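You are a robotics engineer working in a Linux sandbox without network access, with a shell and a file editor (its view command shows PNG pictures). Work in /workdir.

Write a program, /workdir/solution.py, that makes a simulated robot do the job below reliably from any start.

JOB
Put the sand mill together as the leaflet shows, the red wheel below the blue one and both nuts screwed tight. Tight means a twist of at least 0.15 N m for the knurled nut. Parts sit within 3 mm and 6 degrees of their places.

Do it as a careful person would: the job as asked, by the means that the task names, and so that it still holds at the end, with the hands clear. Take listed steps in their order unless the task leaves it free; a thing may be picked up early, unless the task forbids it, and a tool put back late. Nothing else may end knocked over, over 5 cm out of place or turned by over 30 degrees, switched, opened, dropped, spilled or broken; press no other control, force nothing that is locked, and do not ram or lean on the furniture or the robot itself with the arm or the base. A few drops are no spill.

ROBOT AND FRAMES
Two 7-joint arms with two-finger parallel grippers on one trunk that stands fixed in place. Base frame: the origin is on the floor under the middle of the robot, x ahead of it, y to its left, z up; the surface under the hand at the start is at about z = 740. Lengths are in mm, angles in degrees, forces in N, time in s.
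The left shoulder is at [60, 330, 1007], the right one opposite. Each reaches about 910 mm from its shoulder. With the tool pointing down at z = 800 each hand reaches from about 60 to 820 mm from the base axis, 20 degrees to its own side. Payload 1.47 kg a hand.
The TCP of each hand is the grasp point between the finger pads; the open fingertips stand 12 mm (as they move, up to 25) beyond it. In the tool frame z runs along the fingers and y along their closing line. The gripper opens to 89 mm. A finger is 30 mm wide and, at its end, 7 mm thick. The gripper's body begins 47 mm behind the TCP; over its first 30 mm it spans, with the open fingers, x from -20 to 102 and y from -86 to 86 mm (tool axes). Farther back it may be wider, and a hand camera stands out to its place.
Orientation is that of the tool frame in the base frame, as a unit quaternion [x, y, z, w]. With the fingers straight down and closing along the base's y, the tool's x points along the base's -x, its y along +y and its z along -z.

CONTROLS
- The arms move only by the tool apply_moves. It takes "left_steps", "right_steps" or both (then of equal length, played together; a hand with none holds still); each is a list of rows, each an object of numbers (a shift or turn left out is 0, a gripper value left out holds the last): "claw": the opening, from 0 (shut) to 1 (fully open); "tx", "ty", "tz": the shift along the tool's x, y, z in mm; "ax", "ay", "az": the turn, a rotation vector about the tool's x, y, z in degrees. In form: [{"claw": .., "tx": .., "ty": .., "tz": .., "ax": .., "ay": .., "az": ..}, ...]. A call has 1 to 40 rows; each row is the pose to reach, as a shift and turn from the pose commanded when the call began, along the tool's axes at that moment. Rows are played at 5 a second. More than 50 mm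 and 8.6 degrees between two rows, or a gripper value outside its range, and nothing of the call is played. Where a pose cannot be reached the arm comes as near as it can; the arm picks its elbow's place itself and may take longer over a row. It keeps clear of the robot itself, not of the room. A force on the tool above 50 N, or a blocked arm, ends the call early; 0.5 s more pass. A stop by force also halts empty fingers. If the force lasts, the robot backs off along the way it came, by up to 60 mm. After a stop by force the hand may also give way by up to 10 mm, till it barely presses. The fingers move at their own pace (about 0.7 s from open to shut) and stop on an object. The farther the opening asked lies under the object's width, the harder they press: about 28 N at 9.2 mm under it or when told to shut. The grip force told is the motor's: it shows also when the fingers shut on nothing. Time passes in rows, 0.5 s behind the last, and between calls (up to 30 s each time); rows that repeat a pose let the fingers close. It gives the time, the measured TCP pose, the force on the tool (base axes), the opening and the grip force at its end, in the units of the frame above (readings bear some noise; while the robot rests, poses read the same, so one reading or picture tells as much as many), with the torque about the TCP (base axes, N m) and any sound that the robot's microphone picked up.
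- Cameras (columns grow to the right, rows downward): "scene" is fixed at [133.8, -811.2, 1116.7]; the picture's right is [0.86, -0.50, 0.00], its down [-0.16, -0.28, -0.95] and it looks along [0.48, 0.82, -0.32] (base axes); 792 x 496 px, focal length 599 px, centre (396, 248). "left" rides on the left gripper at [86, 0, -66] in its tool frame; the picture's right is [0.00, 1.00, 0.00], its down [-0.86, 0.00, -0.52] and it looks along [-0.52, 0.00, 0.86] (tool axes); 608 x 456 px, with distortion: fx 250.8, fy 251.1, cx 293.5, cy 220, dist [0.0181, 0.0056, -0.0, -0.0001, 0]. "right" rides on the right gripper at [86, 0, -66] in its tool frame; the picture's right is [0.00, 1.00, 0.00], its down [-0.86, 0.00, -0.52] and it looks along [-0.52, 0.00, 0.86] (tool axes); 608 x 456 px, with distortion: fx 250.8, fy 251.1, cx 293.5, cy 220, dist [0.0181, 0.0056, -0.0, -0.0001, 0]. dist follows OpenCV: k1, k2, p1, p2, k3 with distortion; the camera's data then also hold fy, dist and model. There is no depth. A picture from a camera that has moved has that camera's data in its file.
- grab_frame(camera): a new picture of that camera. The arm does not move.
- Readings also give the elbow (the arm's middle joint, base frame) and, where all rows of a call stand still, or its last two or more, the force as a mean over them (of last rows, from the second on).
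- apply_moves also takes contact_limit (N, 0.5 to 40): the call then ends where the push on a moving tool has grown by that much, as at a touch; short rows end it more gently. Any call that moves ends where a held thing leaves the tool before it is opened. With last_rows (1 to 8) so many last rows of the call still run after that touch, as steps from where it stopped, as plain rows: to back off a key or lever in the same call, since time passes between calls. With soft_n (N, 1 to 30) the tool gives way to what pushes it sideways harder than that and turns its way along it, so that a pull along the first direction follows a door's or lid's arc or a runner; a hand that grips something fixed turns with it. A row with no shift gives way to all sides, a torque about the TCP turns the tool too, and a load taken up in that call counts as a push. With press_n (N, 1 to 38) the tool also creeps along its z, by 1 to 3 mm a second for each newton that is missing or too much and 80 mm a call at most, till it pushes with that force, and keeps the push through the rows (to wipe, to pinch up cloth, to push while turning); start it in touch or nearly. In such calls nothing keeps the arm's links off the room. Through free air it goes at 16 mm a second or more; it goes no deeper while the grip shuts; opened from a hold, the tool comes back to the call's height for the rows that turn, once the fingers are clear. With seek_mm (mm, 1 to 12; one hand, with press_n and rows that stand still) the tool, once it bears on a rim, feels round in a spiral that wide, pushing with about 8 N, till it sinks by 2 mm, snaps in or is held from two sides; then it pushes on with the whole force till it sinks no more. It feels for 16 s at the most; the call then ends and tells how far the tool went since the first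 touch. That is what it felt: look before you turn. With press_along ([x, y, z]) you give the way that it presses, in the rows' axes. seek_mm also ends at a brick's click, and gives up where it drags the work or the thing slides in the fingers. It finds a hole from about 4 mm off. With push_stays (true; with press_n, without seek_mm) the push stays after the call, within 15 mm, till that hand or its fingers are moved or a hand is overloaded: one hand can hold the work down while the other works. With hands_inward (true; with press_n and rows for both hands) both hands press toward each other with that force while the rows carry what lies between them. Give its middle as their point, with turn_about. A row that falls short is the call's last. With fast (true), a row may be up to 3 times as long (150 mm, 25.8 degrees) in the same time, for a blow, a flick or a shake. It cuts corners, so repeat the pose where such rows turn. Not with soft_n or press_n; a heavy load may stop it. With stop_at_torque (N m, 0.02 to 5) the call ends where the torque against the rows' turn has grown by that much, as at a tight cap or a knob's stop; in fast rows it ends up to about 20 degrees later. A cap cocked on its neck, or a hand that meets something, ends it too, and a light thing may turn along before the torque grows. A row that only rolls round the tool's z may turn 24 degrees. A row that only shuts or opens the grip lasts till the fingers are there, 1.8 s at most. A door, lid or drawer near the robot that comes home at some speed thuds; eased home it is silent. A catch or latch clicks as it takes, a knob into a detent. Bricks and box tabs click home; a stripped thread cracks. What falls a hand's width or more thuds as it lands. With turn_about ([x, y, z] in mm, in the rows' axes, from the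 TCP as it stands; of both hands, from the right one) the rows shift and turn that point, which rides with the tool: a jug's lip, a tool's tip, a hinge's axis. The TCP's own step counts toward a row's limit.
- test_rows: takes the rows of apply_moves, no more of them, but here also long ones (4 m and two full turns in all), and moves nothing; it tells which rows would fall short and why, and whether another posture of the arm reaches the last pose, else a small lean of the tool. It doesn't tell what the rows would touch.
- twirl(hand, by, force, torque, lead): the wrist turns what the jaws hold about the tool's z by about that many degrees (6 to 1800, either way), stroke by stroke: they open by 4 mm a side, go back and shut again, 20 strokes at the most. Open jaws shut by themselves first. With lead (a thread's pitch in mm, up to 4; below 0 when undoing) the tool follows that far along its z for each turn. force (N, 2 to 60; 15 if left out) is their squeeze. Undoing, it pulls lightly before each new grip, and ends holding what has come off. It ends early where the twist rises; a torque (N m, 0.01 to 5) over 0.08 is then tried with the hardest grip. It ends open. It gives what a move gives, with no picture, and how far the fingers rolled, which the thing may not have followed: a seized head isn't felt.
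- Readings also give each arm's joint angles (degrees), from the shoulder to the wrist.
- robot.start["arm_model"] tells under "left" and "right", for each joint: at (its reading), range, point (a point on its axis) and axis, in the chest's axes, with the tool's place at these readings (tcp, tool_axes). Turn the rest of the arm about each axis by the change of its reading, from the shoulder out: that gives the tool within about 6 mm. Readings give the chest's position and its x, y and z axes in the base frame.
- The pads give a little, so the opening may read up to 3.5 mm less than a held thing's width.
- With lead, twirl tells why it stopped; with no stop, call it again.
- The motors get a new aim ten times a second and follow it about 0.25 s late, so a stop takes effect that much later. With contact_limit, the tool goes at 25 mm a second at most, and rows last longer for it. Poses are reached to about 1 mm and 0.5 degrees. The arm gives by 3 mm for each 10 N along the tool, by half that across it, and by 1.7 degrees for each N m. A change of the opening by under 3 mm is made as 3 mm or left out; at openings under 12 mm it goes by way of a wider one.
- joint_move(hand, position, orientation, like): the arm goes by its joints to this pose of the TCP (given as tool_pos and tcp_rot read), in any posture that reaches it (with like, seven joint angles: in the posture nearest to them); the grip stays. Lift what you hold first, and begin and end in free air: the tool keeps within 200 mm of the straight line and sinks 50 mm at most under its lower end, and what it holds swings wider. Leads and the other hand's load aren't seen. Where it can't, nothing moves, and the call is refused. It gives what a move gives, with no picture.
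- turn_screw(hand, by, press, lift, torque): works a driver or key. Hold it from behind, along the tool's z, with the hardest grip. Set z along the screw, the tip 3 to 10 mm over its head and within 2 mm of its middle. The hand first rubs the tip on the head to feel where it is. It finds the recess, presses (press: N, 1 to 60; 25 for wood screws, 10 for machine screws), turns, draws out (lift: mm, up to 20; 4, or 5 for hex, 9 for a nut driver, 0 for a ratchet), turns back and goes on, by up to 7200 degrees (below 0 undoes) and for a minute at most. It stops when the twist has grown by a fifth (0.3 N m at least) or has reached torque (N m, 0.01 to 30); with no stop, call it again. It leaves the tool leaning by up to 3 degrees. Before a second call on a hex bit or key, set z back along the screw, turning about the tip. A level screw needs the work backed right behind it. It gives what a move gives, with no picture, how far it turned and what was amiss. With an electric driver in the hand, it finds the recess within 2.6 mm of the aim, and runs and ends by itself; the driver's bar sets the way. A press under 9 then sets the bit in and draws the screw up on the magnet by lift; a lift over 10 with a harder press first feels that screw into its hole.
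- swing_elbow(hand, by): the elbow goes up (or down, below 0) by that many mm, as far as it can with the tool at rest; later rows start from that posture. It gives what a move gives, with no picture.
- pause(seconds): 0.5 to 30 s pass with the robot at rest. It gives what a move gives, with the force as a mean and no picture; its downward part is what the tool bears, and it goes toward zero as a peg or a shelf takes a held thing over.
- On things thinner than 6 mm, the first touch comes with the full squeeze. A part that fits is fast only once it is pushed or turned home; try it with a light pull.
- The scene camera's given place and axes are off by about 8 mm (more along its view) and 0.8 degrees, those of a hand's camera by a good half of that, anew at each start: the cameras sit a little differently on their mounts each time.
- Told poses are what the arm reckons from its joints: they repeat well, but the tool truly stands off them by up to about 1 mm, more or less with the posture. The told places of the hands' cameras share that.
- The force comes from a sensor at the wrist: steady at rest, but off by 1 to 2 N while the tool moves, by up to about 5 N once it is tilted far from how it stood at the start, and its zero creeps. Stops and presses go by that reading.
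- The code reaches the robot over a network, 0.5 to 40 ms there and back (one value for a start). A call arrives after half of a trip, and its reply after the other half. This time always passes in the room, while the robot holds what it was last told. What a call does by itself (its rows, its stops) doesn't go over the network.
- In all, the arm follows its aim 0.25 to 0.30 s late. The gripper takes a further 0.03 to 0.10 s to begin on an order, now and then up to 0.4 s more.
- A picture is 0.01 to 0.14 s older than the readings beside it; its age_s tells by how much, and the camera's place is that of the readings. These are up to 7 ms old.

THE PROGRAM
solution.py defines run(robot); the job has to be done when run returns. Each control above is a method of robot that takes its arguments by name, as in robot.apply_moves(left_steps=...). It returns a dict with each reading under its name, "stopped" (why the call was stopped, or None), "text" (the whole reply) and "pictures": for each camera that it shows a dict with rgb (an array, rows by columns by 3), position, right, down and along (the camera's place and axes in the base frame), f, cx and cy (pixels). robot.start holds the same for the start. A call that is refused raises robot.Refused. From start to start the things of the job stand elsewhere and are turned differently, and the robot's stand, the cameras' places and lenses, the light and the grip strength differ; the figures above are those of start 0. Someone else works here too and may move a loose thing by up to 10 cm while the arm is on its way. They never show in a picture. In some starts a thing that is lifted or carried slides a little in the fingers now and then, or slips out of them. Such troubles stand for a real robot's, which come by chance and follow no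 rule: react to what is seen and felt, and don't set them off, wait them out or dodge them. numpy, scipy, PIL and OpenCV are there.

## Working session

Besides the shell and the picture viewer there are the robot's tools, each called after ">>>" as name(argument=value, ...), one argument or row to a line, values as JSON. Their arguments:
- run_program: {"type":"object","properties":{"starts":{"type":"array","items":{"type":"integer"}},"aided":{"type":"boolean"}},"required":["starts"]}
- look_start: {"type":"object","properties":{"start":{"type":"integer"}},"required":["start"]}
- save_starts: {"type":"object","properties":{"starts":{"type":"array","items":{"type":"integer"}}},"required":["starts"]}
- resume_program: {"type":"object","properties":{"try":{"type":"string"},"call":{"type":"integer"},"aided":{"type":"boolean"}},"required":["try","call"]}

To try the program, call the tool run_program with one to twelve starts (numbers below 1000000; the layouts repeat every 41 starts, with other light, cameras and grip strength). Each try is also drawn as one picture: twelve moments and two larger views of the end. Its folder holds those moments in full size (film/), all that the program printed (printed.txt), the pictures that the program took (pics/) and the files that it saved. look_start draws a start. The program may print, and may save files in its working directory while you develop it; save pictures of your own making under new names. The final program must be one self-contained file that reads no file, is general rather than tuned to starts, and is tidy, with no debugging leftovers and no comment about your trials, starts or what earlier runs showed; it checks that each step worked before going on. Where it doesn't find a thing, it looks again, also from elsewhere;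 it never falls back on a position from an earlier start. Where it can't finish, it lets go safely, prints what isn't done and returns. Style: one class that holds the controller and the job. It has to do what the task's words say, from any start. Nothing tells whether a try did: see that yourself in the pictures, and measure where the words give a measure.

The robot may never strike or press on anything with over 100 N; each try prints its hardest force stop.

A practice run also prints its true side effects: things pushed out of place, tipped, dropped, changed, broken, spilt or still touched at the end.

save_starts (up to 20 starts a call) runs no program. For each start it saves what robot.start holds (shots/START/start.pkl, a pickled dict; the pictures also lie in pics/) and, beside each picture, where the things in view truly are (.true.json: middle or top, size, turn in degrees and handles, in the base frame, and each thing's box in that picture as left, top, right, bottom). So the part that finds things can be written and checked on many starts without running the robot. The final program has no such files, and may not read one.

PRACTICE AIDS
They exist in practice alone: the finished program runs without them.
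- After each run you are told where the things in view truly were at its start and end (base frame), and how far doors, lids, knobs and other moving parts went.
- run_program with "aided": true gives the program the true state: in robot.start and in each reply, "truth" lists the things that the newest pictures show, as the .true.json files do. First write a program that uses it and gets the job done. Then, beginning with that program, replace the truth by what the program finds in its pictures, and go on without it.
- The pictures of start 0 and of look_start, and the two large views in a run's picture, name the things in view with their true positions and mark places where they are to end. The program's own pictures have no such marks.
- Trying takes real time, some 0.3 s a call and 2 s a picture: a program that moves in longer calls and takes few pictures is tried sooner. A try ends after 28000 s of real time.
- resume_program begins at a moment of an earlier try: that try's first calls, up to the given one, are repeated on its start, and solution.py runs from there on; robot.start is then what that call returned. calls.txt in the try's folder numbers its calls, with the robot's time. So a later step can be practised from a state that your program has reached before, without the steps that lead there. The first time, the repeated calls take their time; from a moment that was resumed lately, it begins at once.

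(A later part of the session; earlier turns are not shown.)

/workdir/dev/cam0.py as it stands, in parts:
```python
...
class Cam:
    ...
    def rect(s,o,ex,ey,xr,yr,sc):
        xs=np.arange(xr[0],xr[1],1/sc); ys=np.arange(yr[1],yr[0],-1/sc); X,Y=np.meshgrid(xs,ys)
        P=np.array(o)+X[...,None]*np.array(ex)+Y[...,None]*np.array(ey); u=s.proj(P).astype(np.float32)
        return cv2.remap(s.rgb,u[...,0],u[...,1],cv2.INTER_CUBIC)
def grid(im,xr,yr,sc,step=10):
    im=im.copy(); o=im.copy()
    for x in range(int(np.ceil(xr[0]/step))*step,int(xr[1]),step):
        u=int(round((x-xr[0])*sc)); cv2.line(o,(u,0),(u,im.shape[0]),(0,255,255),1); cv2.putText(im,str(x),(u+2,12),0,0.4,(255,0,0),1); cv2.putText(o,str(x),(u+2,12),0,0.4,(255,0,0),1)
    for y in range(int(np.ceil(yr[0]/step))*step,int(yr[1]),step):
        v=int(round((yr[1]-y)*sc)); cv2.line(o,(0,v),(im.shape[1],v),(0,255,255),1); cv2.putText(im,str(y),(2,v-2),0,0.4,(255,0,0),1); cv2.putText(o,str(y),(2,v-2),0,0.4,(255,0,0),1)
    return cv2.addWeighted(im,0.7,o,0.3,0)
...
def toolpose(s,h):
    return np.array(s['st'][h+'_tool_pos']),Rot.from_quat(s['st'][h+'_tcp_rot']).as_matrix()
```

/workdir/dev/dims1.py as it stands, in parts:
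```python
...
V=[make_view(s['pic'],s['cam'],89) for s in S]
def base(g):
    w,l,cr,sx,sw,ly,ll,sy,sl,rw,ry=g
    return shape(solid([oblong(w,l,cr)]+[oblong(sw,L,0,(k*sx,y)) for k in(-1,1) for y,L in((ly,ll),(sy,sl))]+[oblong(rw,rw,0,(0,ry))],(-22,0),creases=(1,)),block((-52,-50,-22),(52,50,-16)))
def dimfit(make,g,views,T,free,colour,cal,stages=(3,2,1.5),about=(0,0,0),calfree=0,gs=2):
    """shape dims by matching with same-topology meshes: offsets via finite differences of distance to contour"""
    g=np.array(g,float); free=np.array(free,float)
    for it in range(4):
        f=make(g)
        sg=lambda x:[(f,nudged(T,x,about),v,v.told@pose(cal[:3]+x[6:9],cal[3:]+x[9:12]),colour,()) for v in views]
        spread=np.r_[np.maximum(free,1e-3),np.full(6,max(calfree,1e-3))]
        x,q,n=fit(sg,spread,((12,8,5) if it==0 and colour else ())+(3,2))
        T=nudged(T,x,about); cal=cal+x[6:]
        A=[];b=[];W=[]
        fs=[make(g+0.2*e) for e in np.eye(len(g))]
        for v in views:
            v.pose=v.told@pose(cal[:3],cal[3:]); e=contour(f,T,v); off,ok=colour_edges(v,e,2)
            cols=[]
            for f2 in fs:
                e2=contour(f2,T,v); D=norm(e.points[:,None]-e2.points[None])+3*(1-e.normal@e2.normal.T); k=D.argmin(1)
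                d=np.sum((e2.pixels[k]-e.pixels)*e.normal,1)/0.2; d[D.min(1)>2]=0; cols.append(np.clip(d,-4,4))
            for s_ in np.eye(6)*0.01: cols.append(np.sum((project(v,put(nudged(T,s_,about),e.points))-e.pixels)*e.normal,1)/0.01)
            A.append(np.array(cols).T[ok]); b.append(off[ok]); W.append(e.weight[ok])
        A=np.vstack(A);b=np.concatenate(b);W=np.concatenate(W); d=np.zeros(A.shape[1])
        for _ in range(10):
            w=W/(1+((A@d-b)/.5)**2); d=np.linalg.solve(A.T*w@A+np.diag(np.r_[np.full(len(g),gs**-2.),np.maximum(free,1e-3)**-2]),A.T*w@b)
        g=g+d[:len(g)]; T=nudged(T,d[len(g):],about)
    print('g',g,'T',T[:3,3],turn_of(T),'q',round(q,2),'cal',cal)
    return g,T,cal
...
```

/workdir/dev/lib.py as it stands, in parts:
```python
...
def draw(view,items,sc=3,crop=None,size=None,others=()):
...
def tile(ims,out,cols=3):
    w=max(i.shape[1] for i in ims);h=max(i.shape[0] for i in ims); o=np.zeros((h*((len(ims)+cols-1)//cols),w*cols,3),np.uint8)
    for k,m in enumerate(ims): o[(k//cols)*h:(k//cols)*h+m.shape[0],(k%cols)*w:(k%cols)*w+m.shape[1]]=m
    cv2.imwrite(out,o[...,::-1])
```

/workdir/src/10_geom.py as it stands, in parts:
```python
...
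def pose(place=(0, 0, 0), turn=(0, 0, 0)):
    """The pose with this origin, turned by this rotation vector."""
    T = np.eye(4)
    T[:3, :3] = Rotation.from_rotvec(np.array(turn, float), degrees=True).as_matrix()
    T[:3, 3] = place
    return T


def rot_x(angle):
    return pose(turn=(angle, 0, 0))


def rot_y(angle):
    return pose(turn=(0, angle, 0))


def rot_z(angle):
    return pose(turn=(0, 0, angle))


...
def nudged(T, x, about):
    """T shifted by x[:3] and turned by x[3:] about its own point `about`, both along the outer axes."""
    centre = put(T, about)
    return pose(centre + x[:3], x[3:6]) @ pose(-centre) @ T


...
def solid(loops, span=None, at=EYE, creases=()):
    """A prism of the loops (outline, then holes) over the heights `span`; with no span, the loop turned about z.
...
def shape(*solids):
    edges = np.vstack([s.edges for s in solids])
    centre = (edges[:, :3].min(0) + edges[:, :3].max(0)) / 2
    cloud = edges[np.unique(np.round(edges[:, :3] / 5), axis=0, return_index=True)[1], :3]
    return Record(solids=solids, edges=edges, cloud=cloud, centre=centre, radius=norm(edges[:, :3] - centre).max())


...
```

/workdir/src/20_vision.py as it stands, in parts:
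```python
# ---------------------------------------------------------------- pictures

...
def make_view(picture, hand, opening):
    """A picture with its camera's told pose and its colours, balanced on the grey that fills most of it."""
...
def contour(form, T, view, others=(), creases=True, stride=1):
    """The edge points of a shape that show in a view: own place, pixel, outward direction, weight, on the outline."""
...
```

View /workdir/v/a.jpg

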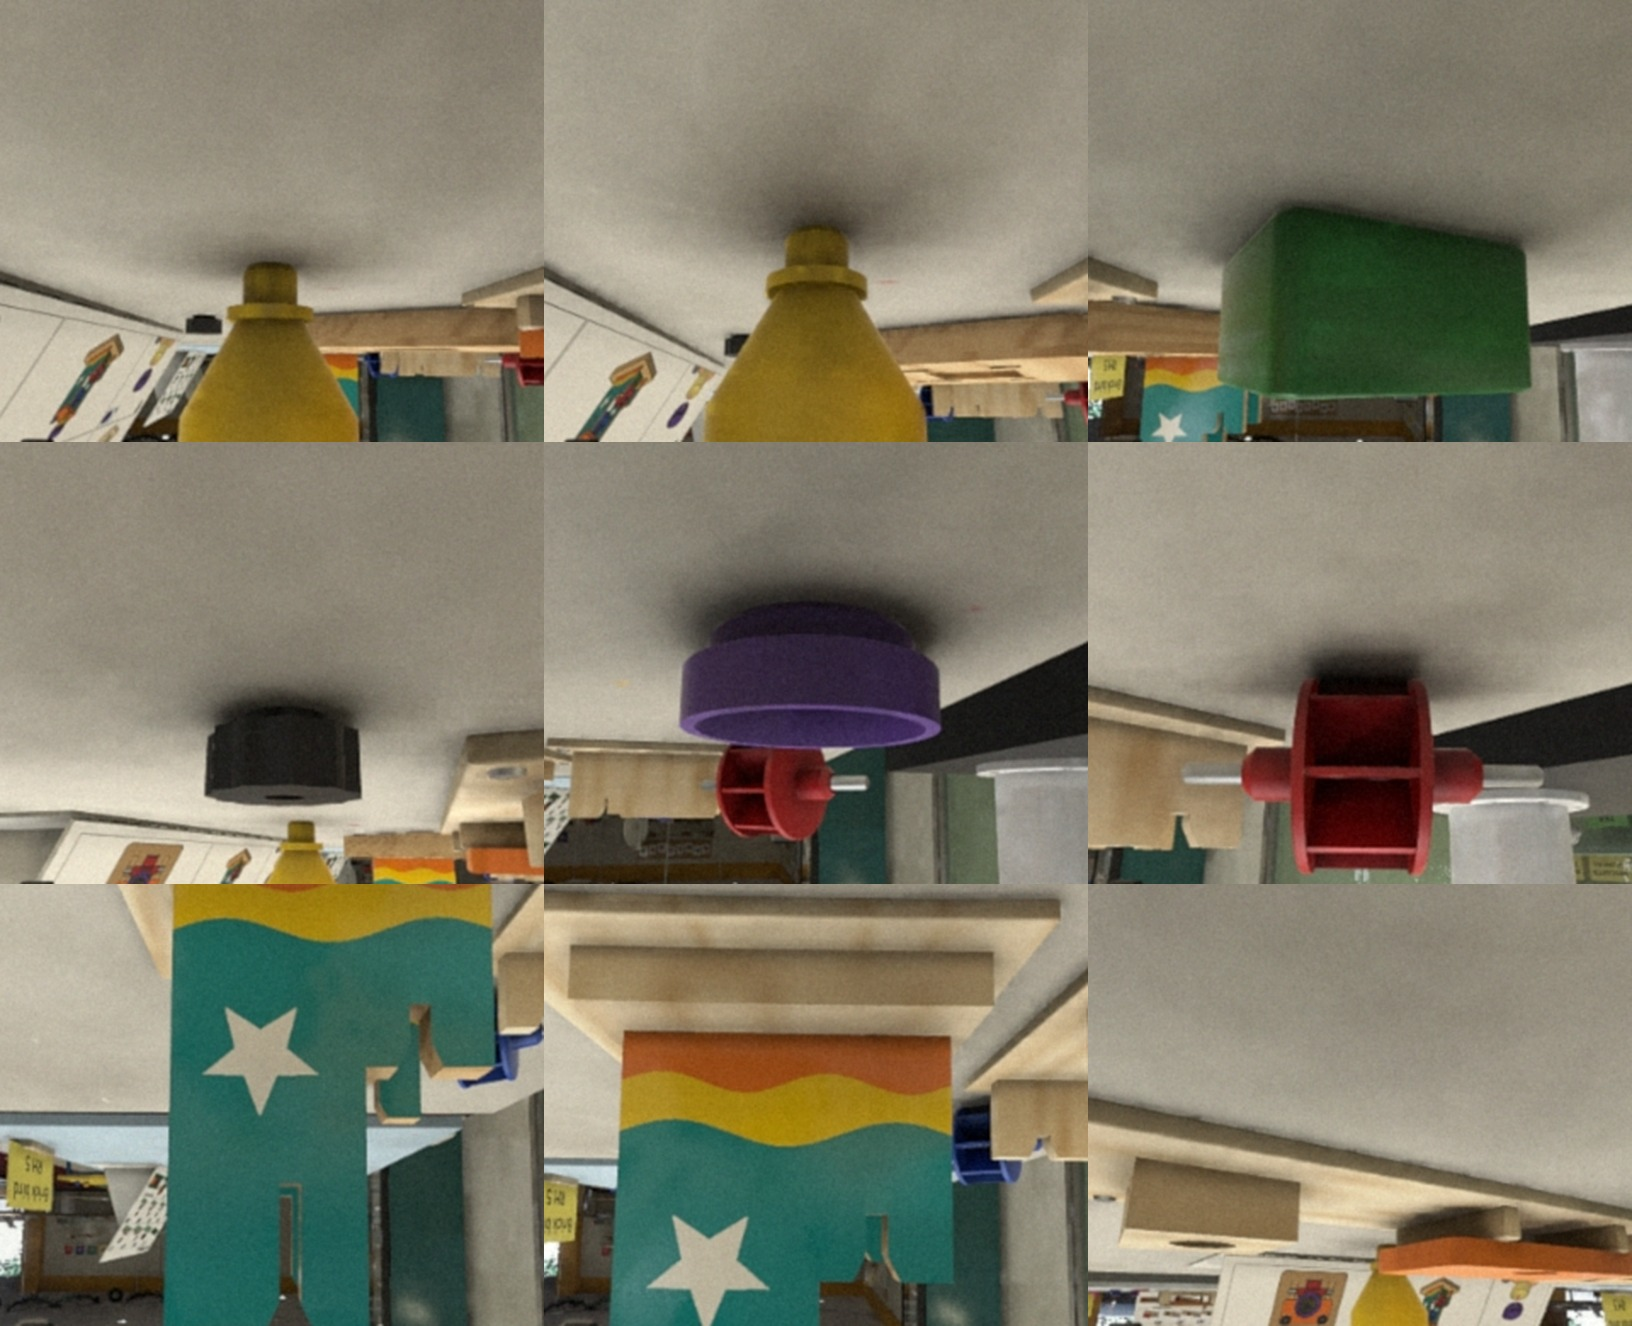

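```bash
cd /workdir/dev; python3 - <<'E'
s=open('dims1.py').read()
s=s.replace("e=contour(f,T,v); off,ok","e=contour(f,T,v)\n            if len(e.points)<3: continue\n            off,ok")
open('dims1.py','w').write(s)
E
cat > dims3.py <<'E'
from dims1 import *
S2=pickle.load(open('/workdir/runs/010_start4/shots.pkl','rb')); W=[make_view(s['pic'],s['cam'],89) for s in S2]
S3=pickle.load(open('/workdir/runs/008_start4/shots.pkl','rb')); U=[make_view(s['pic'],s['cam'],89) for s in S3]
CAL=np.array([-1.05,-6.33,13.85,0.2,0.2,-0.6])
ims=[]
def show(f,T,vs):
    for v in vs: ims.append(draw(v,[(f,T)],size=400))
if __name__=='__main__':
  B=base([150,155,12.5,41.5,12.2,25.5,36.2,-34.5,16.2,55.4,-10.5]); T=pose((496.5,91.2,762),(0,0,-58.8))
  for vs in (W[15:],V[:12]+W[15:]):
    x,q,n=fit(lambda x:[(B,nudged(T,np.r_[x[:2],0,0,0,x[2]],(0,0,0)),v,v.told@pose(x[3:6],x[6:9]),'wood',()) for v in vs],[5,5,3,10,10,20,1,1,1],(3,3,2,2),np.r_[0,0,0,CAL]); print(x,q)
  CAL=x[3:]
  for v in vs: 
    y,q,n=fit(lambda y:[(B,nudged(T,np.r_[y[:2],0,0,0,y[2]],(0,0,0)),v,v.pose,'wood',())],[5,5,3],(2,2),x[:3]); print(y-x[:3],end=' ')
  print()
  def funnel(g):
    r0,z1,r1,z2,r2,z3,R,H=g; return shape(solid([[(0,0),(r0-1.5,0),(r0,2),(r0,z1),(r1,z1),(r1,z2),(r2,z2),(R,z3),(R,H),(0,H)]]))
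  g,T,_=dimfit(funnel,[8.5,13,13.5,17,10.6,48,27.5,62],V[20:24]+W[0:2],pose((595.4,-90.5,740)),[5,5,0,0,0,0],None,CAL); show(funnel(g),T,W[:2])
  def nut(g): r,h,r0,z0=g; return shape(solid([[(0,0),(r0,0),(r0,z0),(r,z0),(r,h),(0,h)]]))
  g,T,_=dimfit(nut,[12.6,13,7,2.5],V[24:28]+W[3:4],pose((540,-296.3,740)),[5,5,0,0,0,0],None,CAL); show(nut(g),T,W[3:4])
  def sieve(g): r0,r1,z1,R,H=g; return shape(solid([[(0,0),(r0,0),(r1,z1),(R,z1),(R,H),(0,H)]]))
  g,T,_=dimfit(sieve,[22,24,8,29,21],V[28:32]+W[4:5],pose((314,95,740)),[5,5,0,0,0,0],'purple',CAL); show(sieve(g),T,W[4:5])
  def wheel(g):
    ra,La,rh,Lh,c,w,R=g; h=[(ra,La),(ra,Lh),(rh-c,Lh),(rh,Lh-c),(rh,w),(R,w),(R,w-2.5),(R-2,w-2.5)]; return shape(solid([[(0,La)]+h+[(r,-z) for r,z in h[::-1]]+[(0,-La)]]))
  g,T,_=dimfit(wheel,[3,52,7.5,34.5,2,17,28],W[5:6]+W[4:5]+W[15:],pose((311,225,768),(0,0,-140))@rot_y(90),[5,5,0,0,0,5],'red',CAL); show(wheel(g),T,W[5:6])
  def side(g):
    f,r,lo,ly,lb,tf,H,uy,ub,sy,sh,sw=g
    loop=[(f,0),(r,0),(r,H),(uy+7.5,H),(uy+sw,H-8),(uy+sw,ub),(uy-sw,ub),(uy-sw,H-8),(uy-7.5,H),(tf,H),(tf,lo),(ly+7.5,lo),(ly+sw,lo-8),(ly+sw,lb),(ly-sw,lb),(ly-sw,lo-8),(ly-7.5,lo),(f,lo)]
    return shape(solid([loop],(-6,6),rot_z(90)@rot_x(90),creases=(0,1)),solid([[(0,0),(2,sh-0),(3,sh-1),(3,0)][:0]+[(0,0),(3,0),(3,sh-1),(2,sh),(0,sh)]],None,pose((0,sy,H))))
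  g,T,_=dimfit(side,[-53.5,53.5,80,-29.5,58.3,-11.5,164,13,118.7,37.5,22,3.5],W[6:8]+W[15:],pose((542,295,762),(0,0,-90)),[5,5,0,0,0,1],None,CAL); show(side(g),T,W[6:8]+W[16:17])
  tile(ims,'/workdir/v/a.jpg',4)
E
python3 dims3.py
```

```text
[ 0.08  0.22  0.05 -0.86 -5.91 13.98  0.3   0.13 -0.67] 0.9061305698695452
[ 0.31  0.05 -0.04 -0.83 -6.08 13.88  0.28  0.11 -0.59] 0.9466388741401291
[-0.2  -0.08 -0.01] [ 0.08 -0.07  0.01] [ 0.06 -0.21  0.  ] [0.16 0.02 0.01] [0.18 0.06 0.02] [-0.03  0.02  0.02] [0.03 0.16 0.03] [-0.08 -0.11 -0.01] [-0.26 -0.04  0.02] [ 0.22  0.05 -0.02] [-0.34  0.02  0.  ] [0.11 0.04 0.02] [-0.08  0.02  0.01] [-0.02  0.24  0.06] [0.17 0.45 0.01] [-0.18  0.11  0.01] [-0.17  0.11 -0.02] [-0.15 -0.02  0.01] 
g [ 8.64 14.02 13.79 18.03 10.62 48.1  27.41 62.3 ] T [595.47 -90.48 740.  ] [ 0.  0. -0.] q 0.89 cal [-0.83 -6.08 13.88  0.28  0.11 -0.59]
g [12.57 13.21  7.27  3.39] T [ 540.27 -296.29  740.  ] [ 0.  0. -0.] q 0.73 cal [-0.83 -6.08 13.88  0.28  0.11 -0.59]
g [22.78 24.38  8.91 28.92 21.12] T [314.58  95.82 740.  ] [ 0.  0. -0.] q 0.9 cal [-0.83 -6.08 13.88  0.28  0.11 -0.59]
g [ 3.2  51.61  7.85 34.45  3.64 16.14 27.66] T [311.08 225.37 768.  ] [ 103.93   38.09 -103.93] q 0.66 cal [-0.83 -6.08 13.88  0.28  0.11 -0.59]
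g [-53.74  53.7   80.51 -29.66  59.32 -11.55 165.69  13.78 119.23  36.96  21.24   3.45] T [541.85 295.88 762.  ] [  0.     0.   -89.92] q 0.78 cal [-0.83 -6.08 13.88  0.28  0.11 -0.59]
```

View /workdir/v/a.jpg

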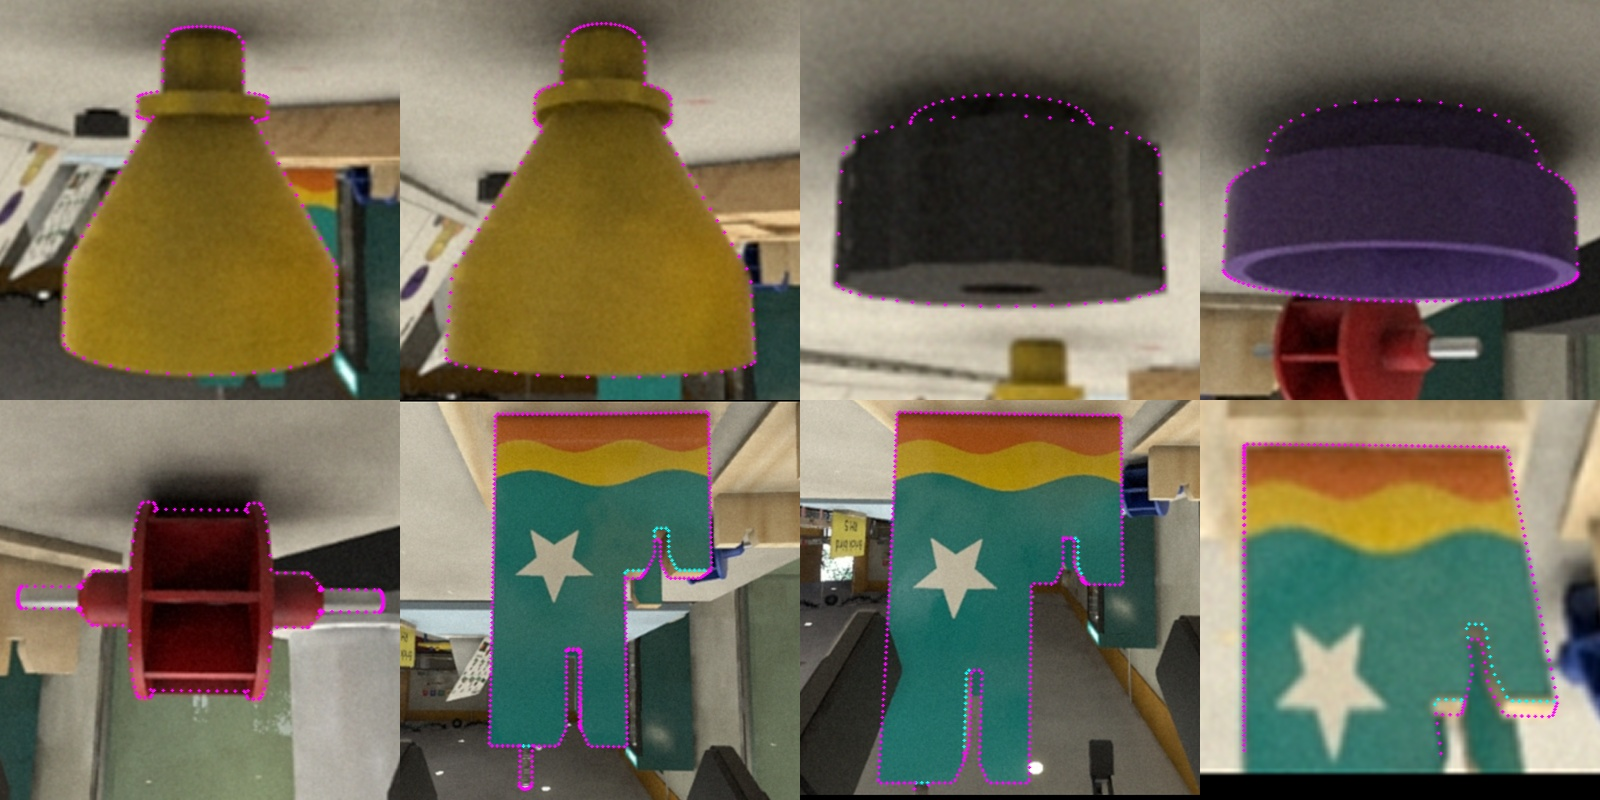

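```bash
cd /workdir/dev; cat > dims4.py <<'E'
from dims3 import *
import cam0
CAL=np.array([-0.83,-6.08,13.88,0.28,0.11,-0.59])
def tool(s,h): return pose(s['st'][h+'_tool_pos'],Rotation.from_quat(s['st'][h+'_tcp_rot']).as_rotvec(degrees=True))
if __name__=='__main__':
  for h in ('left','right'):
    Ms=[]
    for k in range(41):
        st=pickle.load(open(f'/workdir/shots/{k}/start.pkl','rb')); M=inv(tool({'st':st},h))@make_view(st['pictures'][h],h,89).told; Ms.append(np.r_[M[:3,3],M[:3,2]*1000,M[:3,0]*1000])
    print(np.mean(Ms,0),np.std(Ms,0))
  MOUNT=np.eye(4); a=np.radians(31.13); MOUNT[:3,:3]=np.array([[0,1,0],[-np.cos(a),0,-np.sin(a)],[-np.sin(a),0,np.cos(a)]]).T; MOUNT[:3,3]=(86,0,-66.2)
  ims=[]
  for i in (9,12):
    c=cam0.Cam(S2[i]['pic'],CAL); T=W[i].told@inv(MOUNT); w=S2[i]['st']['right_grip_width']; print(w)
    ims.append(cam0.grid(c.rect(put(T,(15.5,0,0)),T[:3,1],T[:3,2],(w/2-30,w/2+30),(-45,35),7),(w/2-30,w/2+30),(-45,35),7))
    ims.append(cam0.grid(c.rect(put(T,(0,w/2,0)),T[:3,0],T[:3,2],(-30,30),(-45,35),7),(-30,30),(-45,35),7))
  ims=[(255*(i/255)**.55).astype(np.uint8) for i in ims]
  tile(ims,'/workdir/v/a.jpg',4)
  c=cam0.Cam(S2[15]['pic'],CAL); a=cam0.grid(c.rect((542,295,746),(0,-1,0),(1,0,0),(360,660),(-150,10),3),(360,660),(-150,10),3)
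  c=cam0.Cam(S[39]['pic'],np.zeros(6)); 
  T0=pose((496.8,91.25,762),(0,0,-58.85)); B=base([150,155,12.5,41.5,12.2,25.5,36.2,-34.5,16.2,55.4,-10.5])
  x,q,n=fit(lambda x:[(B,T0,v,v.told@pose(x[:3],x[3:]),'wood',()) for v in U[:6]],[10,10,20,1,1,1],(20,12,8,5,3,3,2,2)); print('left cal',x,q)
  c=cam0.Cam(S[39]['pic'],x); b=cam0.grid(c.rect((542,295,746),(0,-1,0),(1,0,0),(-170,130),(-240,100),3),(-170,130),(-240,100),3,20)
  tile([a,b],'/workdir/v/b.jpg',2)
E
python3 dims4.py
```

```text
[  86.62   -0.07  -67.11 -517.09   -0.15  855.93   -0.11 1000.      0.11] [0.73 0.57 0.19 0.86 1.11 0.52 1.09 0.   1.04]
[  86.43   -0.08  -66.18 -517.15   -0.02  855.89    0.04 1000.      0.05] [0.47 0.37 0.28 0.89 1.13 0.54 1.23 0.   0.95]
88.8
35.9
left cal [ 4.99  5.32  5.27 -0.05  0.36 -0.1 ] 0.573515571390095
```

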